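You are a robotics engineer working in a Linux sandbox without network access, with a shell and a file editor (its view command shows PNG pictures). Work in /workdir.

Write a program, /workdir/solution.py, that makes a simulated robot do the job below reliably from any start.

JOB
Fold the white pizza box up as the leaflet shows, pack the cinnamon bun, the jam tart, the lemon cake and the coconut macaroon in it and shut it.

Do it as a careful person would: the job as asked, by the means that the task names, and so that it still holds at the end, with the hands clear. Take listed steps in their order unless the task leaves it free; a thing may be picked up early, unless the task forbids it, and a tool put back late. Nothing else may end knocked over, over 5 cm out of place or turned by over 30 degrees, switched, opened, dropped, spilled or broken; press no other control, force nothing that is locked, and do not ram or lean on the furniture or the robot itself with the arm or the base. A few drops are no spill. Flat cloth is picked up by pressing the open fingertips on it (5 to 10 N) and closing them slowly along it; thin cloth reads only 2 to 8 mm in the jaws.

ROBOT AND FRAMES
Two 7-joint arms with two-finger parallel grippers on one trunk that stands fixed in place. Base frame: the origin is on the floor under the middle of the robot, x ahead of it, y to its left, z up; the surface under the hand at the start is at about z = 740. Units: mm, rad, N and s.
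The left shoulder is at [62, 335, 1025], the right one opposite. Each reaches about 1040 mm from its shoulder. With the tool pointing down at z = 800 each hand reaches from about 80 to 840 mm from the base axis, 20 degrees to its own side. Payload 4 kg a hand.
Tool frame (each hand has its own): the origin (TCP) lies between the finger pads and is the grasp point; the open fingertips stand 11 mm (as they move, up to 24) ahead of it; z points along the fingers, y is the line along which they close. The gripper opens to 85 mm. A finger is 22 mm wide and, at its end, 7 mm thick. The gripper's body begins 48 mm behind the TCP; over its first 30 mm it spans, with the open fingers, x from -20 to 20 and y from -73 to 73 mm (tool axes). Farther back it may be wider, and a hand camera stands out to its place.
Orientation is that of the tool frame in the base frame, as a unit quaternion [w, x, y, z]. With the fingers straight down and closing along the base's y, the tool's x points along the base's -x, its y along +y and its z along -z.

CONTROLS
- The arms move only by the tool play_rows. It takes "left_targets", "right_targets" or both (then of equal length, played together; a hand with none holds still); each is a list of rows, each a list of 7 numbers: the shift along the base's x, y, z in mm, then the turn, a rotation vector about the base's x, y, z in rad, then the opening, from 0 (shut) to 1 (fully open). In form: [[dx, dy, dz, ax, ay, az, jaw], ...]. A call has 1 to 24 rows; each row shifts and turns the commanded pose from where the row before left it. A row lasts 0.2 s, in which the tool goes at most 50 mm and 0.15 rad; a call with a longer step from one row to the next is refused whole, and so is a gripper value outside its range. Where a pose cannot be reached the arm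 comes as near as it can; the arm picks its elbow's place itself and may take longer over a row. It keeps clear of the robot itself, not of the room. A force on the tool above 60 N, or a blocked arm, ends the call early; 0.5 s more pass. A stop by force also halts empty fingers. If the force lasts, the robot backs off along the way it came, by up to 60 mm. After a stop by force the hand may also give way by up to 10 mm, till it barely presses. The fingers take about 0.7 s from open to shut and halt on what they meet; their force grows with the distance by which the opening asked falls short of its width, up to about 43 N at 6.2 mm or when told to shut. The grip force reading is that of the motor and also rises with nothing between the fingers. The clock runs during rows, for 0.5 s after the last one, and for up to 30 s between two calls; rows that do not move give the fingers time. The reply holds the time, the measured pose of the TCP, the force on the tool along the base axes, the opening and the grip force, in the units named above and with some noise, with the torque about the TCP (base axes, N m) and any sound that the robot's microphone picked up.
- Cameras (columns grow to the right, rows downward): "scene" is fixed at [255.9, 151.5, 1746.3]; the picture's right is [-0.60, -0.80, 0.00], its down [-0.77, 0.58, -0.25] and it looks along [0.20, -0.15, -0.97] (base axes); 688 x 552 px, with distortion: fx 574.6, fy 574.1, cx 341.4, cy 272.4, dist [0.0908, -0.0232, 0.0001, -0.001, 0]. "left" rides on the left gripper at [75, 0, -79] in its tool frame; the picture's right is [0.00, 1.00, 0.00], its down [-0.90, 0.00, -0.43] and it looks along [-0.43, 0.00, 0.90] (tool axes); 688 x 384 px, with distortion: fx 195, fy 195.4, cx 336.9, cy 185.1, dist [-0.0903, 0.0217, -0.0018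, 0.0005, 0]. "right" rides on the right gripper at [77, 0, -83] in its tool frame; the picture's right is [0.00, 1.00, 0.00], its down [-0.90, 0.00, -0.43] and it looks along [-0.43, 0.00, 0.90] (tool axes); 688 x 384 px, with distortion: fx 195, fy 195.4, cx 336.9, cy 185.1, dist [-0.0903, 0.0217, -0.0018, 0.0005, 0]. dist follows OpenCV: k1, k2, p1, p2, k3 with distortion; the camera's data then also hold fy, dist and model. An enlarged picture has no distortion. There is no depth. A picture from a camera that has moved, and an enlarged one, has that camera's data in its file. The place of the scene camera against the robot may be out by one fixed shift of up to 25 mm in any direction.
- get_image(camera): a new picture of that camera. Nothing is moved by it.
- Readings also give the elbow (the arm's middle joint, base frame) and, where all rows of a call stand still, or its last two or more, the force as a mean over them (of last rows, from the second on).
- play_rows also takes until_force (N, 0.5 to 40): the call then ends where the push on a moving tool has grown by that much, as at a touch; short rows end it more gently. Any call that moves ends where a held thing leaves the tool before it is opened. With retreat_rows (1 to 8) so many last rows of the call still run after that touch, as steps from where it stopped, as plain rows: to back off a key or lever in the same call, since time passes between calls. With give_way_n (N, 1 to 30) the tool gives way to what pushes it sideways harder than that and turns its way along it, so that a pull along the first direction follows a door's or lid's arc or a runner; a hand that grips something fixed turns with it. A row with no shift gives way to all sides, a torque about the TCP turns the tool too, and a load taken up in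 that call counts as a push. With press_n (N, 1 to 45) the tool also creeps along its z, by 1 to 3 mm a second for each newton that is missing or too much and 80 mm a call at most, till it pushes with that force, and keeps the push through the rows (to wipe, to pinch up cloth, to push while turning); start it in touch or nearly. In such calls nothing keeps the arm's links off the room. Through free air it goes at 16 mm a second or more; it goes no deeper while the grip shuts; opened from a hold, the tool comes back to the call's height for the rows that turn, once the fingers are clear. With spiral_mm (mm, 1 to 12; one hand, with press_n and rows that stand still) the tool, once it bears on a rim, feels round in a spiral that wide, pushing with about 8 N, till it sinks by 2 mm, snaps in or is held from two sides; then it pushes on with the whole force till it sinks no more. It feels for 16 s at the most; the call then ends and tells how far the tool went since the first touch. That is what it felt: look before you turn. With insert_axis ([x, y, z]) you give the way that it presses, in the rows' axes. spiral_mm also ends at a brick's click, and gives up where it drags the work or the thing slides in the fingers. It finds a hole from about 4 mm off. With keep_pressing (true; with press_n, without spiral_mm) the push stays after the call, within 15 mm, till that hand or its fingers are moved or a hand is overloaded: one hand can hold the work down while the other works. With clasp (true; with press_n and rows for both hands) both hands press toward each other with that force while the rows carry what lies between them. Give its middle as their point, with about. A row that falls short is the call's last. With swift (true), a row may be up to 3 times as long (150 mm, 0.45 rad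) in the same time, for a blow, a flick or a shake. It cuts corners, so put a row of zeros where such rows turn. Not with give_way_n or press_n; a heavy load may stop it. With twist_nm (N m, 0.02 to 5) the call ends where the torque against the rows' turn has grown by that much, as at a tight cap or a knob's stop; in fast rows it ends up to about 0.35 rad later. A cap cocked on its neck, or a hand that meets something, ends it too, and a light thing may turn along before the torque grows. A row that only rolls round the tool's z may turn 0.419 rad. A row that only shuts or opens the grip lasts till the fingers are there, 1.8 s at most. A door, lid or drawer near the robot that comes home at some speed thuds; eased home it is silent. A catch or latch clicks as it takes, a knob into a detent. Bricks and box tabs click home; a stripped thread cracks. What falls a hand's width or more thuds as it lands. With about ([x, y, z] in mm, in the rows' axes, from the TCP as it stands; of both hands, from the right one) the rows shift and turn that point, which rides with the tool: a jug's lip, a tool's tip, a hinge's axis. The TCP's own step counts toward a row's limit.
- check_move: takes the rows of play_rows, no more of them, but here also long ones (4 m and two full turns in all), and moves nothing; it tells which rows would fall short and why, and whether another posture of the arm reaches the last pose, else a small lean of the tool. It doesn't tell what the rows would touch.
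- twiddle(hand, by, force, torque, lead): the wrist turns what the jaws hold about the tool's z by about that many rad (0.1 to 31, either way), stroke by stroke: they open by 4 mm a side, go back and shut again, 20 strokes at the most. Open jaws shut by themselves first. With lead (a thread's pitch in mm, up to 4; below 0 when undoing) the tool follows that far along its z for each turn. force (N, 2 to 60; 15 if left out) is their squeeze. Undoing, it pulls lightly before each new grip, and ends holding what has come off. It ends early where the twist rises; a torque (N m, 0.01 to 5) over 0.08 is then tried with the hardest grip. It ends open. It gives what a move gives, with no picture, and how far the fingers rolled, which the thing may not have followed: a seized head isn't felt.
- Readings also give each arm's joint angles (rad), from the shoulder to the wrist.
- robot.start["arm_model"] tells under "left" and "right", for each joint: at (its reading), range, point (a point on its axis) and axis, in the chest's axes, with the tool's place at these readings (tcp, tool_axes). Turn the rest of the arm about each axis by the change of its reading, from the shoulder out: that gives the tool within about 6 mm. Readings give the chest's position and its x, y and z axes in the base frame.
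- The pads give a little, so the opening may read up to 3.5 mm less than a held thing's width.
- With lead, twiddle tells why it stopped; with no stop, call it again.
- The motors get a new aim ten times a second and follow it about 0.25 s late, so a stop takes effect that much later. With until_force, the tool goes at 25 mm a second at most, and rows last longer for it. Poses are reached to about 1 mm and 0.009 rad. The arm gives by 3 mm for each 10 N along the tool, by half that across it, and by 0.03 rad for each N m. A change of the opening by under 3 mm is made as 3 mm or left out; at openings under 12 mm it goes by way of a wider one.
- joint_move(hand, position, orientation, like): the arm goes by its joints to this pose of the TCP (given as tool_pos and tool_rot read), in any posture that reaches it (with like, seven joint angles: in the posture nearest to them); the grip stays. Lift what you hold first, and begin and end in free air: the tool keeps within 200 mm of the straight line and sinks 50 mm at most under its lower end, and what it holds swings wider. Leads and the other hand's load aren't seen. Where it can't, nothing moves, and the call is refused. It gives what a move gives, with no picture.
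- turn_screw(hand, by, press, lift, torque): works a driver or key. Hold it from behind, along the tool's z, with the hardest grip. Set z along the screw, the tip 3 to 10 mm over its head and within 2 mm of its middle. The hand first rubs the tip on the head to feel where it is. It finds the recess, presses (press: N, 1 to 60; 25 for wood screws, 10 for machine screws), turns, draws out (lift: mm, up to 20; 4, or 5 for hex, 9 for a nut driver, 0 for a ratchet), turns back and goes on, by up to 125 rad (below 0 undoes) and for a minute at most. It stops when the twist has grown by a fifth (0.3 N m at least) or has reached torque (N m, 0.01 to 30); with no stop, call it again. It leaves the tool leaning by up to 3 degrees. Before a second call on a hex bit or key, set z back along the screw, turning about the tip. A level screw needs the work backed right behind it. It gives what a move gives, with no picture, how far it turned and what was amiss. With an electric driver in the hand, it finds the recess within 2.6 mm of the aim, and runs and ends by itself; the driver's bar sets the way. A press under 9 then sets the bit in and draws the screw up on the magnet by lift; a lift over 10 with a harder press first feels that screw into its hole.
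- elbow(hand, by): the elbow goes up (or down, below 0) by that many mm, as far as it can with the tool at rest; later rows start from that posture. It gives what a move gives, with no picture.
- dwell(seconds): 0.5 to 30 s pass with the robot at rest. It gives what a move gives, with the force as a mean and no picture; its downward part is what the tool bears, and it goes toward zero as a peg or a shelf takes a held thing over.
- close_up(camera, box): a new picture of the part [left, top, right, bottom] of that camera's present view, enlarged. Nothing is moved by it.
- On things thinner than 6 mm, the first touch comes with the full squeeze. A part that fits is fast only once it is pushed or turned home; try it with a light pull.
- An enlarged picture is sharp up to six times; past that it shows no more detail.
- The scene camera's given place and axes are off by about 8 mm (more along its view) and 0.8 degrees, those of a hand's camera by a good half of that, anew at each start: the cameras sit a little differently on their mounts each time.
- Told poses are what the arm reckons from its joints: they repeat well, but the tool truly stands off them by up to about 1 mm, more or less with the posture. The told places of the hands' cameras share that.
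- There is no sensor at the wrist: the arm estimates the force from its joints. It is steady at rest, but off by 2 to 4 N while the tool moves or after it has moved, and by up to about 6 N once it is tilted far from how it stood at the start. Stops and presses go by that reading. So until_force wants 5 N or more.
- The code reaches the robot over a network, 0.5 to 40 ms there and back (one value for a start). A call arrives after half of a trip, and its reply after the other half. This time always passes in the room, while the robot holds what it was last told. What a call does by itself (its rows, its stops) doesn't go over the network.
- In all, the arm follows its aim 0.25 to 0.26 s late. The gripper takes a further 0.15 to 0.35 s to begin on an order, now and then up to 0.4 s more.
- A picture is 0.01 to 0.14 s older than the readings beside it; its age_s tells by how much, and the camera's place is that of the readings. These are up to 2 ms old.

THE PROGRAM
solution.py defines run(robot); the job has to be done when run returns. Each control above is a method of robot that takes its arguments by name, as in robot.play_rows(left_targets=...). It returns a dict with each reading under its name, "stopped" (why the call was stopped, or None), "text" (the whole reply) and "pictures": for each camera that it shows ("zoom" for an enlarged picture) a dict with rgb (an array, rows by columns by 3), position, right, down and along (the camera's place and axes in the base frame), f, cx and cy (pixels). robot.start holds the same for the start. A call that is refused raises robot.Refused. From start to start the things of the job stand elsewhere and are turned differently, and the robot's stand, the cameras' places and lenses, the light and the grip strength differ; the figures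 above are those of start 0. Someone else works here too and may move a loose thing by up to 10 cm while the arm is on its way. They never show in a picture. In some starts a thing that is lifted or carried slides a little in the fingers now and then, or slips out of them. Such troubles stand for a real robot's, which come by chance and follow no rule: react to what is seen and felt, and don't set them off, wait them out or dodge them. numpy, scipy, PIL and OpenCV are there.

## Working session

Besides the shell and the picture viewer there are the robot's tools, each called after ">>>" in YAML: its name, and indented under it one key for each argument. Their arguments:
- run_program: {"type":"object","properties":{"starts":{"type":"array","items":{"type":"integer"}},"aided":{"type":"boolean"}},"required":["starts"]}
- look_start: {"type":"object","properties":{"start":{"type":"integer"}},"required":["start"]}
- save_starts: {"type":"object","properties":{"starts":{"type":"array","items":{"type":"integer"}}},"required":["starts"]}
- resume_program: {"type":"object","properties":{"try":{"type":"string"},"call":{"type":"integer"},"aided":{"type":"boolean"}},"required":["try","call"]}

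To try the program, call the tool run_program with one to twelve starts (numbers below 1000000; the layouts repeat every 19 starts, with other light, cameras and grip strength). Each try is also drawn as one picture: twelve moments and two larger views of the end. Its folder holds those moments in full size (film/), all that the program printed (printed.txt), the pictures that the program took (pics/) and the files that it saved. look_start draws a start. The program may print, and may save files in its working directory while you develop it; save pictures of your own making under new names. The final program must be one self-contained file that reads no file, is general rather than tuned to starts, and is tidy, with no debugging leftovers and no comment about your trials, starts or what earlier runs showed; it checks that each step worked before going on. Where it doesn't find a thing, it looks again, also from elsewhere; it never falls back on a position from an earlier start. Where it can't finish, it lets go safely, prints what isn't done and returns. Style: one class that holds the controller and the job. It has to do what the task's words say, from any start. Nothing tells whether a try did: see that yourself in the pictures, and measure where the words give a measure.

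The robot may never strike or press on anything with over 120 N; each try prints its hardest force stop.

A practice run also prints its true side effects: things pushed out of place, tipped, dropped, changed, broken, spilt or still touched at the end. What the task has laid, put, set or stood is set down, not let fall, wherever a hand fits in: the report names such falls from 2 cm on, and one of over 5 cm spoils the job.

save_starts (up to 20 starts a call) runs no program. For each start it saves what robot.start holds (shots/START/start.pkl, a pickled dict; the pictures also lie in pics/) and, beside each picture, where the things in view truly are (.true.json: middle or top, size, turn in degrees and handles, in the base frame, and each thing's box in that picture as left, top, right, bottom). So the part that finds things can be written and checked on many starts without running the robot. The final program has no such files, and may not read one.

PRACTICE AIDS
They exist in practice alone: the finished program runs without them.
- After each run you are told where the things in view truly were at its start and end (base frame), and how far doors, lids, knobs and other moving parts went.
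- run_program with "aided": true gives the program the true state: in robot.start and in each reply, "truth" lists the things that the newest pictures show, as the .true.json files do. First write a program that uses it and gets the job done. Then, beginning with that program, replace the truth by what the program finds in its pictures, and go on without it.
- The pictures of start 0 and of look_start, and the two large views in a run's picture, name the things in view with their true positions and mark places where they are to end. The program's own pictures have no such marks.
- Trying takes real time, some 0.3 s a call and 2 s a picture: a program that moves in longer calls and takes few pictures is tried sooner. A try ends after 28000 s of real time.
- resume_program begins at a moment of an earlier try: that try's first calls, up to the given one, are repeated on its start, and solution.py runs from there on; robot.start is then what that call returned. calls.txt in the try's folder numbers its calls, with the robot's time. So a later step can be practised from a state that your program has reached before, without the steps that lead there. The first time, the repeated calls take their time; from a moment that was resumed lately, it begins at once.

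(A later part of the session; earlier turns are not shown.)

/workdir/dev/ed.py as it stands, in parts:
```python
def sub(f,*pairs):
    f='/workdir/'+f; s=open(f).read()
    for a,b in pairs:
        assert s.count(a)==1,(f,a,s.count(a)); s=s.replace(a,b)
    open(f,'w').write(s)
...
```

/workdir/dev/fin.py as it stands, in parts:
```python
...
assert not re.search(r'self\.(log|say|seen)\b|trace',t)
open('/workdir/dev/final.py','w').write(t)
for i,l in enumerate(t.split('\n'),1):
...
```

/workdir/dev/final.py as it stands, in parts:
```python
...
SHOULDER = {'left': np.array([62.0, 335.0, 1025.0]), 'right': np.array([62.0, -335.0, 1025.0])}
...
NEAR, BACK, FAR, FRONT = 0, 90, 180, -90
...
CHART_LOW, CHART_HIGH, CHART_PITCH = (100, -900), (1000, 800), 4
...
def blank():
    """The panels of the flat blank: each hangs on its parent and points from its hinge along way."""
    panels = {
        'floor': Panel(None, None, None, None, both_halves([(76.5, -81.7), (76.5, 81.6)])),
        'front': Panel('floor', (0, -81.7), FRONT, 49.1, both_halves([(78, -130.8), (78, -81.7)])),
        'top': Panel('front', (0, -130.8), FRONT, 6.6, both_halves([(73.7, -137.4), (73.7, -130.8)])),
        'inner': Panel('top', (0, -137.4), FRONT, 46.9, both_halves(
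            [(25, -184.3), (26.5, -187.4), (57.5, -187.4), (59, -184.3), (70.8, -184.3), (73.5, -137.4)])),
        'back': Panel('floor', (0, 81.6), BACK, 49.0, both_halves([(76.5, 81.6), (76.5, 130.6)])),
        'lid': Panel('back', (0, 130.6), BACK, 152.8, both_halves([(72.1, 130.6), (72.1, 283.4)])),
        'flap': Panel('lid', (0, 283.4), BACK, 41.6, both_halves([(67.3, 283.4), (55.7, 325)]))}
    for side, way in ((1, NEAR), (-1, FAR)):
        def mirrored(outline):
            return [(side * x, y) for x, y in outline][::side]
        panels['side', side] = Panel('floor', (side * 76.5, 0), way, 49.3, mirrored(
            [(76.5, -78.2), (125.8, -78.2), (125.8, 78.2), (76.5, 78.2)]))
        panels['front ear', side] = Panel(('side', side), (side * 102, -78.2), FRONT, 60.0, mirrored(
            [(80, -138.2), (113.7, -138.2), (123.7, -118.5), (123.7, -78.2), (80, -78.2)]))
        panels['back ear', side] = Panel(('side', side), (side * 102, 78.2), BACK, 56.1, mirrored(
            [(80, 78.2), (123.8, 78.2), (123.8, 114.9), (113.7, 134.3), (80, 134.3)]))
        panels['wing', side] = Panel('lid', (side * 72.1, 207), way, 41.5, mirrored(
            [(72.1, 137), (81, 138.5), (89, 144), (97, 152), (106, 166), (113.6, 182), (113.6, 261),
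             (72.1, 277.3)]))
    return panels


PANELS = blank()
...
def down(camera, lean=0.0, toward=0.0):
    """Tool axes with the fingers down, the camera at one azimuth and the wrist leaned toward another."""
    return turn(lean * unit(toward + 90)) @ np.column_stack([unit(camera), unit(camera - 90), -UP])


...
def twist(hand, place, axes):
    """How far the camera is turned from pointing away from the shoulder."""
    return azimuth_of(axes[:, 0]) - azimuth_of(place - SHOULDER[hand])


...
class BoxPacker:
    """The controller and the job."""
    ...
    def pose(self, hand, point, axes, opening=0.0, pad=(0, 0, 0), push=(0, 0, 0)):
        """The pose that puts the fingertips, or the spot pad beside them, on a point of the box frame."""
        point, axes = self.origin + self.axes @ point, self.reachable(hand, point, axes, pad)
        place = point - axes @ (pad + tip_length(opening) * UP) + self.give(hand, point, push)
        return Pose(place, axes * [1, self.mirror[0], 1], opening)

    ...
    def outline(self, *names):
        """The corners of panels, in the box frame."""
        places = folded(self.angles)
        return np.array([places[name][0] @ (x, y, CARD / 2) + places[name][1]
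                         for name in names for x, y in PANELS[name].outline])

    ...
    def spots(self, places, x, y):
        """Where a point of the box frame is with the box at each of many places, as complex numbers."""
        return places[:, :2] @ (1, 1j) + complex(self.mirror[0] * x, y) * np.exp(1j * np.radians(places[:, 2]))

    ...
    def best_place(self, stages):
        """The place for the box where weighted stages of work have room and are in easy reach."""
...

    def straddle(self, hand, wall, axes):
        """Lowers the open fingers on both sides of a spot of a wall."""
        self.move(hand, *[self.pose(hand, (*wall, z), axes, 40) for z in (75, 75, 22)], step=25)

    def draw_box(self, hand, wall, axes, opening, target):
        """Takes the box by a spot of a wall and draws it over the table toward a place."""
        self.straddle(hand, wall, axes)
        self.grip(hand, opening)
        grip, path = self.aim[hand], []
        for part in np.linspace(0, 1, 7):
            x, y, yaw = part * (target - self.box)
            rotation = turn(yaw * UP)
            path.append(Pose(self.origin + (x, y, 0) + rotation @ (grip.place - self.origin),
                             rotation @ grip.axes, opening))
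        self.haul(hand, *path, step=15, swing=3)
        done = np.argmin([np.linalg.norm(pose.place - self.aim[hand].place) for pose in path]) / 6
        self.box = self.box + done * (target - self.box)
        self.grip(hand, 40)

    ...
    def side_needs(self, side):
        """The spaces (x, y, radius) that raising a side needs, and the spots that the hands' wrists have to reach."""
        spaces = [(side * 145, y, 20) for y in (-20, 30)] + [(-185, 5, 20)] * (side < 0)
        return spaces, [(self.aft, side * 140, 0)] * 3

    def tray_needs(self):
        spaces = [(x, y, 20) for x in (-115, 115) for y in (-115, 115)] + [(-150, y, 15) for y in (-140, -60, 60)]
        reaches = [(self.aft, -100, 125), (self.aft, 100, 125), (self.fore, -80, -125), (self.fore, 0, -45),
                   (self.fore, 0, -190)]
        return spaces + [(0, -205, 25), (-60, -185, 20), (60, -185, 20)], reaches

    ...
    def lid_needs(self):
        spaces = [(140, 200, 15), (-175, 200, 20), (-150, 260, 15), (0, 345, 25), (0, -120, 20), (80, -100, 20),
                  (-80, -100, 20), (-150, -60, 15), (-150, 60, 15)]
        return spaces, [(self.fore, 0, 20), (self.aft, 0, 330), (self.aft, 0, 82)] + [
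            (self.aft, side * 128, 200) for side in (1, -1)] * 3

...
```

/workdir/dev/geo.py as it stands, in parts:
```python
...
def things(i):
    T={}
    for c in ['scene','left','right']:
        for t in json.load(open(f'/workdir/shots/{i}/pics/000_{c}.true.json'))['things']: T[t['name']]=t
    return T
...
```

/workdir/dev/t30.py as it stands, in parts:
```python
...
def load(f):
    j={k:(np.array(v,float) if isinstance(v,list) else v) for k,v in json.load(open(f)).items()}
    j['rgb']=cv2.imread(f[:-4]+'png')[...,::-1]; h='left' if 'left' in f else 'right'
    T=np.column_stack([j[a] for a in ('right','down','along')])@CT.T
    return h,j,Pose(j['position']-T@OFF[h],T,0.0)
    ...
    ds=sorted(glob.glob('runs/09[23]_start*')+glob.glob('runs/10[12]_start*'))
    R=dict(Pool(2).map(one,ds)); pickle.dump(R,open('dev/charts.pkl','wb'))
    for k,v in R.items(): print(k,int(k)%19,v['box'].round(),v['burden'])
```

```bash
cd /workdir && diff -rq src src_101; python3 - <<'E'
import sys; sys.path.insert(0,'dev')
from ed import sub
sub('src/p5_fold.py',
('''    def straddle(self, hand, wall, axes):''',
'''    def route(self, target):
        """The places by which the box gets to a target, bowed out as far as its corners need to pass other things."""
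        part = np.linspace(0, 1, 9)[:, None]
        bows = np.array([(x, y, 0) for x in range(-50, 51, 10) for y in range(-50, 51, 10)])
        routes = self.box + part * (target - self.box) + 4 * part * (1 - part) * bows[:, None]
        cost = 0.05 * np.sum(bows ** 2, 1)
        for x, y, _ in self.outline(*PANELS):
            lack = self.lack(routes.reshape(-1, 3), x, y, 10).reshape(len(bows), -1)
            cost += np.sum(np.maximum(lack - np.maximum(lack[:, :1], lack[:, -1:]), 0) ** 2, 1)
        return routes[np.argmin(cost)]

    def straddle(self, hand, wall, axes):'''),
('''        grip, path = self.aim[hand], []
        for part in np.linspace(0, 1, 7):
            x, y, yaw = part * (target - self.box)
''','''        grip, route, path = self.aim[hand], self.route(target), []
        for x, y, yaw in route - self.box:
'''),
('''        done = np.argmin([np.linalg.norm(pose.place - self.aim[hand].place) for pose in path]) / 6
''',''),
('''        self.box = self.box + done * (target - self.box)
''','''        self.box = route[np.argmin([np.linalg.norm(pose.place - self.aim[hand].place) for pose in path])]
'''))
E
python3 dev/fin.py; cat > dev/t31.py <<'E'
import sys,pickle; sys.path.insert(0,'/workdir/dev')
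from final import *
R=pickle.load(open('dev/charts.pkl','rb')); tiles=[]
def pix(c): return np.stack([(CHART_HIGH[1]-c.imag)/2,(CHART_HIGH[0]-c.real)/2],-1).astype(np.int32)
def worst(b,r):
    w=0
    for x,y,_ in b.outline(*PANELS):
        l=b.lack(r,x,y,0); w=max(w,(l-max(l[0],l[-1])).max())
    return round(w)
for k in sorted(R,key=lambda k:int(k)%19):
    b=BoxPacker.__new__(BoxPacker); b.__dict__=R[k]; self=b
    def trouble(side):
        spot = self.origin + self.axes @ (side * 140, 0, 0)
        span = np.linalg.norm((spot - SHOULDER[self.aft])[:2])
        wound = abs(twist(self.aft, spot, self.axes @ down(BACK)))
        lack = max(self.lack(self.box[None], *space)[0] for space in self.side_needs(side)[0])
        return 4 * lack + abs(span - np.clip(span, 320, 620)) + 2 * max(wound - 150, 0)
    first=min((1,-1),key=trouble); b.angles['side',first]=87.
    im=cv2.resize(np.dstack([(b.room>0)*150+40]*3).astype(np.uint8)[::-1,::-1],None,fx=2,fy=2,interpolation=0); line=f'{k} L{int(k)%19:2d}'; show=False
    for stage in (0,1):
        if stage==0: t=b.best_place([(1,*b.side_needs(-first)),(1,*b.tray_needs()),(0.1,*b.lid_needs())])
        else:
            b.angles.update(front=89.5,top=83.,inner=96.); b.angles.update({(n,s):90. for n in ('side','front ear','back ear') for s in (1,-1)})
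            t=b.best_place([(1,*b.lid_needs())])
        t0=time.time(); r=b.route(t); dt=time.time()-t0; s=np.linspace(b.box,t,9); bow=(r-s)[4,:2].round()
        line+=f' | move {(t-b.box).round()} bow {bow} straight {worst(b,s)} bowed {worst(b,r)}'
        if bow.any():
            show=True
            for x,y,_ in b.outline(*PANELS):
                cv2.polylines(im,[pix(b.spots(s,x,y))],False,(0,0,255)); cv2.polylines(im,[pix(b.spots(r,x,y))],False,(0,140,0))
            for n in PANELS: cv2.polylines(im,[pix(np.array([b.spots(r[:1],x,y)[0] for x,y,_ in b.outline(n)]))],True,(255,0,0))
        b.box=t
    print(line)
    if show:
        im=im[90:440,200:790].copy(); cv2.putText(im,k,(5,20),0,.7,(0,255,255),2); tiles.append(im)
print(dt)
while len(tiles)%3: tiles.append(tiles[0]*0)
cv2.imwrite('pics/routes.png',np.vstack([np.hstack(tiles[i:i+3]) for i in range(0,len(tiles),3)]))
E
python3 dev/t31.py
```

```text
1479 lines
4009 L 0 | move [-40. -40.  16.] bow [0. 0.] straight 0 bowed 0 | move [20. 60.  0.] bow [0. 0.] straight 0 bowed 0
5016 L 0 | move [-40. -40.  16.] bow [0. 0.] straight 0 bowed 0 | move [20. 60.  0.] bow [0. 0.] straight 0 bowed 0
4010 L 1 | move [ 70. -20.  -1.] bow [  0. -10.] straight 0 bowed 0 | move [40. 70. -3.] bow [0. 0.] straight 0 bowed 0
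5017 L 1 | move [ 70. -20.  -1.] bow [  0. -10.] straight 0 bowed 0 | move [30. 70. -3.] bow [0. 0.] straight 0 bowed 0
4011 L 2 | move [-30. 100. -12.] bow [0. 0.] straight 0 bowed 0 | move [10. 90.  0.] bow [0. 0.] straight 0 bowed 0
5018 L 2 | move [-30. 100. -12.] bow [0. 0.] straight 0 bowed 0 | move [10. 90.  0.] bow [0. 0.] straight 0 bowed 0
4012 L 3 | move [-70.  60.   6.] bow [0. 0.] straight 0 bowed 0 | move [-50. -30.  12.] bow [0. 0.] straight 0 bowed 0
5019 L 3 | move [-70.  60.   6.] bow [0. 0.] straight 0 bowed 0 | move [-40. -30.   9.] bow [0. 0.] straight 0 bowed 0
4013 L 4 | move [-20.  10. -10.] bow [0. 0.] straight 0 bowed 0 | move [30. 90. -3.] bow [0. 0.] straight 0 bowed 0
5020 L 4 | move [-20.  10. -10.] bow [0. 0.] straight 0 bowed 0 | move [30. 90. -3.] bow [0. 0.] straight 0 bowed 0
4014 L 5 | move [  0. 110.  17.] bow [0. 0.] straight 0 bowed 0 | move [ 0. 80.  0.] bow [0. 0.] straight 0 bowed 0
5021 L 5 | move [  0. 110.  17.] bow [0. 0.] straight 0 bowed 0 | move [ 0. 80.  0.] bow [0. 0.] straight 0 bowed 0
4015 L 6 | move [-100.  -50.   13.] bow [0. 0.] straight 0 bowed 0 | move [30. 60.  0.] bow [0. 0.] straight 0 bowed 0
5022 L 6 | move [-100.  -50.   14.] bow [0. 0.] straight 0 bowed 0 | move [30. 60.  0.] bow [0. 0.] straight 0 bowed 0
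4016 L 7 | move [ 90.  60. -37.] bow [0. 0.] straight 0 bowed 0 | move [-70. -90.  18.] bow [0. 0.] straight 0 bowed 0
5023 L 7 | move [100.  20. -37.] bow [0. 0.] straight 0 bowed 0 | move [-80. -50.  18.] bow [0. 0.] straight 0 bowed 0
4017 L 8 | move [-80.  40.  34.] bow [0. 0.] straight 0 bowed 0 | move [-30.  90.  -3.] bow [0. 0.] straight 0 bowed 0
5024 L 8 | move [-90.  40.  30.] bow [0. 0.] straight 0 bowed 0 | move [-20.  90.   0.] bow [0. 0.] straight 0 bowed 0
4018 L 9 | move [80. 50. 13.] bow [0. 0.] straight 0 bowed 0 | move [-20. -10.   6.] bow [0. 0.] straight 0 bowed 0
5025 L 9 | move [80. 50. 13.] bow [0. 0.] straight 0 bowed 0 | move [-20. -10.   6.] bow [0. 0.] straight 0 bowed 0
4019 L10 | move [ 30.  40. -13.] bow [0. 0.] straight 0 bowed 0 | move [ 0. 80.  0.] bow [0. 0.] straight 0 bowed 0
5026 L10 | move [ 30.  40. -13.] bow [0. 0.] straight 0 bowed 0 | move [ 0. 70.  0.] bow [0. 0.] straight 0 bowed 0
4020 L11 | move [-30.  30. -28.] bow [0. 0.] straight 0 bowed 0 | move [-10.  50.   0.] bow [0. 0.] straight 0 bowed 0
5027 L11 | move [-30.  30. -28.] bow [10.  0.] straight 0 bowed 0 | move [ 0. 40. -3.] bow [0. 0.] straight 0 bowed 0
4021 L12 | move [ -30. -100.  -15.] bow [0. 0.] straight 0 bowed 0 | move [30. 60.  0.] bow [0. 0.] straight 0 bowed 0
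5028 L12 | move [ -30. -100.  -14.] bow [0. 0.] straight 0 bowed 0 | move [30. 60.  0.] bow [0. 0.] straight 0 bowed 0
4022 L13 | move [-60.  40.  -8.] bow [0. 0.] straight 0 bowed 0 | move [ 10. 130.   0.] bow [0. 0.] straight 0 bowed 0
5029 L13 | move [-60.  40.  -8.] bow [0. 0.] straight 0 bowed 0 | move [ 10. 120.   0.] bow [0. 0.] straight 0 bowed 0
4023 L14 | move [-80.  70. -23.] bow [0. 0.] straight 0 bowed 0 | move [ 0. 90.  0.] bow [0. 0.] straight 0 bowed 0
5030 L14 | move [-80.  70. -22.] bow [0. 0.] straight 0 bowed 0 | move [ 0. 90.  0.] bow [0. 0.] straight 0 bowed 0
4024 L15 | move [-140.   20.  -17.] bow [ 0. 10.] straight 3 bowed 0 | move [ 0. 80.  3.] bow [0. 0.] straight 0 bowed 0
5031 L15 | move [-140.   20.  -14.] bow [-10.   0.] straight 3 bowed 0 | move [ 0. 80.  0.] bow [0. 0.] straight 0 bowed 0
4025 L16 | move [ 90.  30. -26.] bow [0. 0.] straight 0 bowed 0 | move [-10. -60.  12.] bow [0. 0.] straight 0 bowed 0
5032 L16 | move [ 90.  30. -26.] bow [0. 0.] straight 0 bowed 0 | move [-10. -70.  15.] bow [0. 0.] straight 0 bowed 0
4026 L17 | move [70. 20. 25.] bow [0. 0.] straight 0 bowed 0 | move [0. 0. 0.] bow [0. 0.] straight 0 bowed 0
5033 L17 | move [70. 20. 25.] bow [0. 0.] straight 0 bowed 0 | move [0. 0. 0.] bow [0. 0.] straight 0 bowed 0
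4027 L18 | move [ 30.   0. -11.] bow [0. 0.] straight 0 bowed 0 | move [0. 0. 0.] bow [0. 0.] straight 0 bowed 0
5034 L18 | move [ 30.   0. -11.] bow [0. 0.] straight 0 bowed 0 | move [0. 0. 0.] bow [0. 0.] straight 0 bowed 0
0.01262044906616211
```

View /workdir/pics/routes.png

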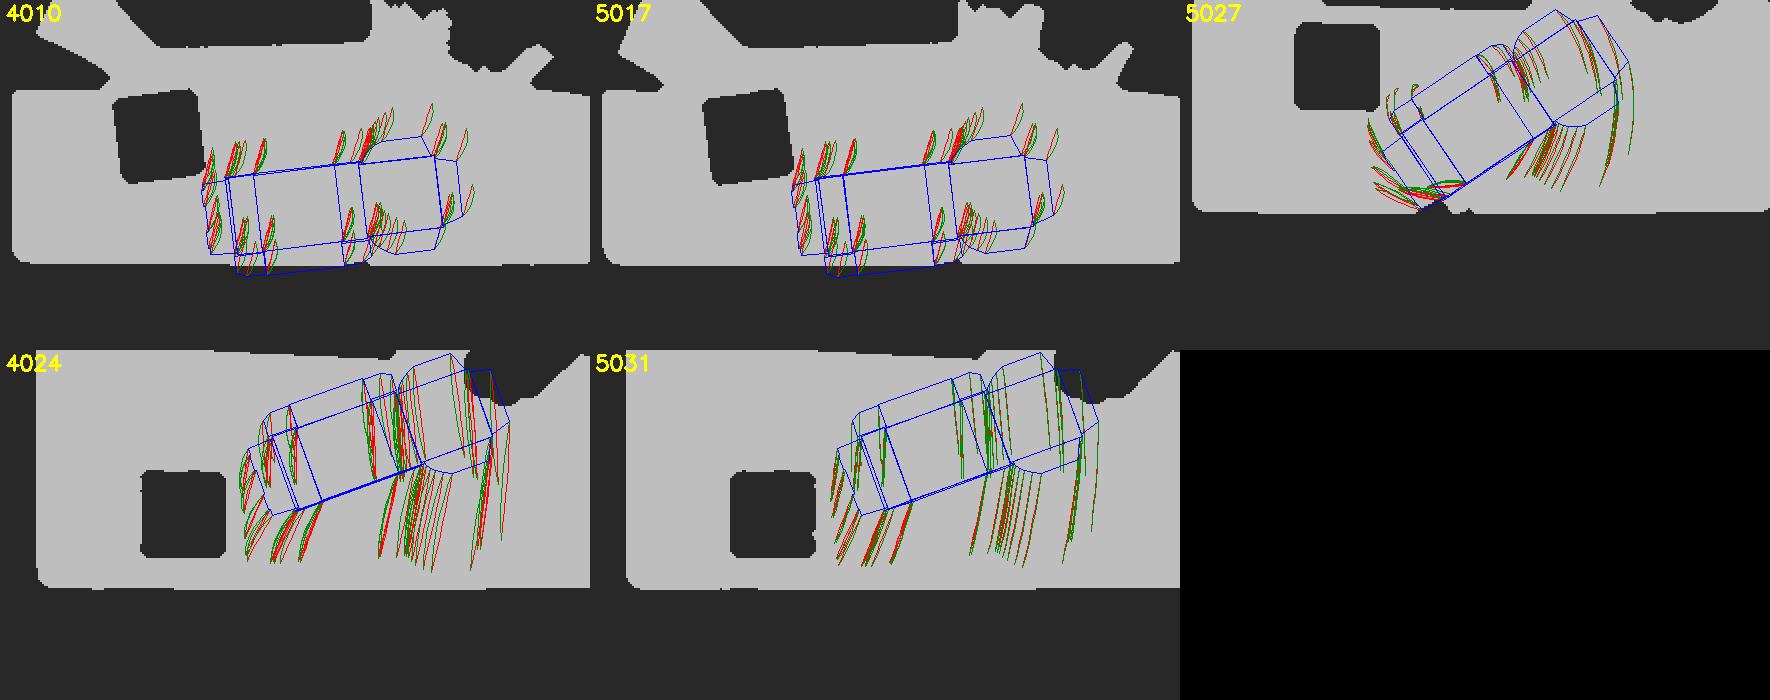

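```bash
cd /workdir && sed -i 's/routes.reshape(-1, 3), x, y, 10)/routes.reshape(-1, 3), x, y, 20)/; s/cost += np.sum(np.maximum(lack - np.maximum(lack\[:, :1\], lack\[:, -1:\]), 0) \*\* 2, 1)/cost += np.sum(np.maximum(lack - lack[0, [0, -1]].max(), 0) ** 2, 1)/; s/cost = 0.05 \* np.sum(bows \*\* 2, 1)/cost = 0.03 * np.sum(bows ** 2, 1)/' src/p5_fold.py && python3 dev/fin.py && python3 dev/t31.py | grep -v "bow \[0. 0.\].*bow \[0. 0.\]"; python3 - <<'E'
import sys,pickle; sys.path.insert(0,'/workdir/dev')
from final import *
R=pickle.load(open('dev/charts.pkl','rb')); b=BoxPacker.__new__(BoxPacker); b.__dict__=R['5017']; b.angles['side',-1]=87.
t=b.box+(70,-20,-1); p=np.linspace(0,1,60)[:,None]
for bow in (0,-10,-20):
    r=b.box+p*(t-b.box)+4*p*(1-p)*np.array([0,bow,0]); g=[]
    for x,y,_ in b.outline('inner','front','top'):
        c=(b.spots(r,x,y)-(544+79j))*np.exp(-1j*np.radians(8)); g.append(np.maximum(abs(c.real),abs(c.imag))-85)
    print(bow,np.min(g,0)[::4].round())
E
diff dev/final_101.py dev/final.py
```

```text
1479 lines
4010 L 1 | move [ 70. -20.  -1.] bow [  0. -20.] straight 0 bowed 0 | move [40. 70. -3.] bow [0. 0.] straight 0 bowed 0
5017 L 1 | move [ 70. -20.  -1.] bow [  0. -20.] straight 0 bowed 0 | move [30. 70. -3.] bow [0. 0.] straight 0 bowed 0
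5023 L 7 | move [100.  20. -37.] bow [-10.  10.] straight 0 bowed 0 | move [-80. -50.  18.] bow [0. 0.] straight 0 bowed 0
4020 L11 | move [-30.  30. -28.] bow [  0. -10.] straight 0 bowed 0 | move [-10.  50.   0.] bow [0. 0.] straight 0 bowed 0
5027 L11 | move [-30.  30. -28.] bow [ 10. -10.] straight 0 bowed 0 | move [ 0. 40. -3.] bow [0. 0.] straight 0 bowed 0
4024 L15 | move [-140.   20.  -17.] bow [ 0. 10.] straight 3 bowed 0 | move [ 0. 80.  3.] bow [0. 0.] straight 0 bowed 0
5031 L15 | move [-140.   20.  -14.] bow [-10.   0.] straight 3 bowed 0 | move [ 0. 80.  0.] bow [0. 0.] straight 0 bowed 0
4025 L16 | move [ 90.  30. -26.] bow [  0. -10.] straight 0 bowed 0 | move [-10. -60.  12.] bow [0. 0.] straight 0 bowed 0
5032 L16 | move [ 90.  30. -26.] bow [  0. -10.] straight 0 bowed 0 | move [-10. -70.  15.] bow [0. 0.] straight 0 bowed 0
4027 L18 | move [ 30.   0. -11.] bow [  0. -10.] straight 0 bowed 0 | move [0. 0. 0.] bow [0. 0.] straight 0 bowed 0
5034 L18 | move [ 30.   0. -11.] bow [  0. -10.] straight 0 bowed 0 | move [0. 0. 0.] bow [0. 0.] straight 0 bowed 0
0.013846874237060547
0 [20. 15. 10.  6.  1. -4. -2. -1. -2.  0.  2.  5.  7.  8. 10.]
-10 [20. 16. 11.  7.  2.  4.  6.  6.  8. 10. 11. 12. 12. 12. 12.]
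-20 [20. 16. 12.  8.  9. 12. 13. 16. 18. 19. 19. 19. 18. 16. 14.]
894a895,905
>     def route(self, target):
>         """The places by which the box gets to a target, bowed out as far as its corners need to pass other things."""
>         part = np.linspace(0, 1, 9)[:, None]
>         bows = np.array([(x, y, 0) for x in range(-50, 51, 10) for y in range(-50, 51, 10)])
>         routes = self.box + part * (target - self.box) + 4 * part * (1 - part) * bows[:, None]
>         cost = 0.03 * np.sum(bows ** 2, 1)
>         for x, y, _ in self.outline(*PANELS):
>             lack = self.lack(routes.reshape(-1, 3), x, y, 20).reshape(len(bows), -1)
>             cost += np.sum(np.maximum(lack - lack[0, [0, -1]].max(), 0) ** 2, 1)
>         return routes[np.argmin(cost)]
> 
903,905c914,915
<         grip, path = self.aim[hand], []
<         for part in np.linspace(0, 1, 7):
<             x, y, yaw = part * (target - self.box)
---
>         grip, route, path = self.aim[hand], self.route(target), []
>         for x, y, yaw in route - self.box:
910,911c920
<         done = np.argmin([np.linalg.norm(pose.place - self.aim[hand].place) for pose in path]) / 6
<         self.box = self.box + done * (target - self.box)
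---
>         self.box = route[np.argmin([np.linalg.norm(pose.place - self.aim[hand].place) for pose in path])]
```

```bash
cd /workdir && cp dev/final.py dev/final_103.py && cp dev/final.py solution.py && cp -r src src_103 && python3 -m py_compile solution.py && echo ok
```

```text
ok
```

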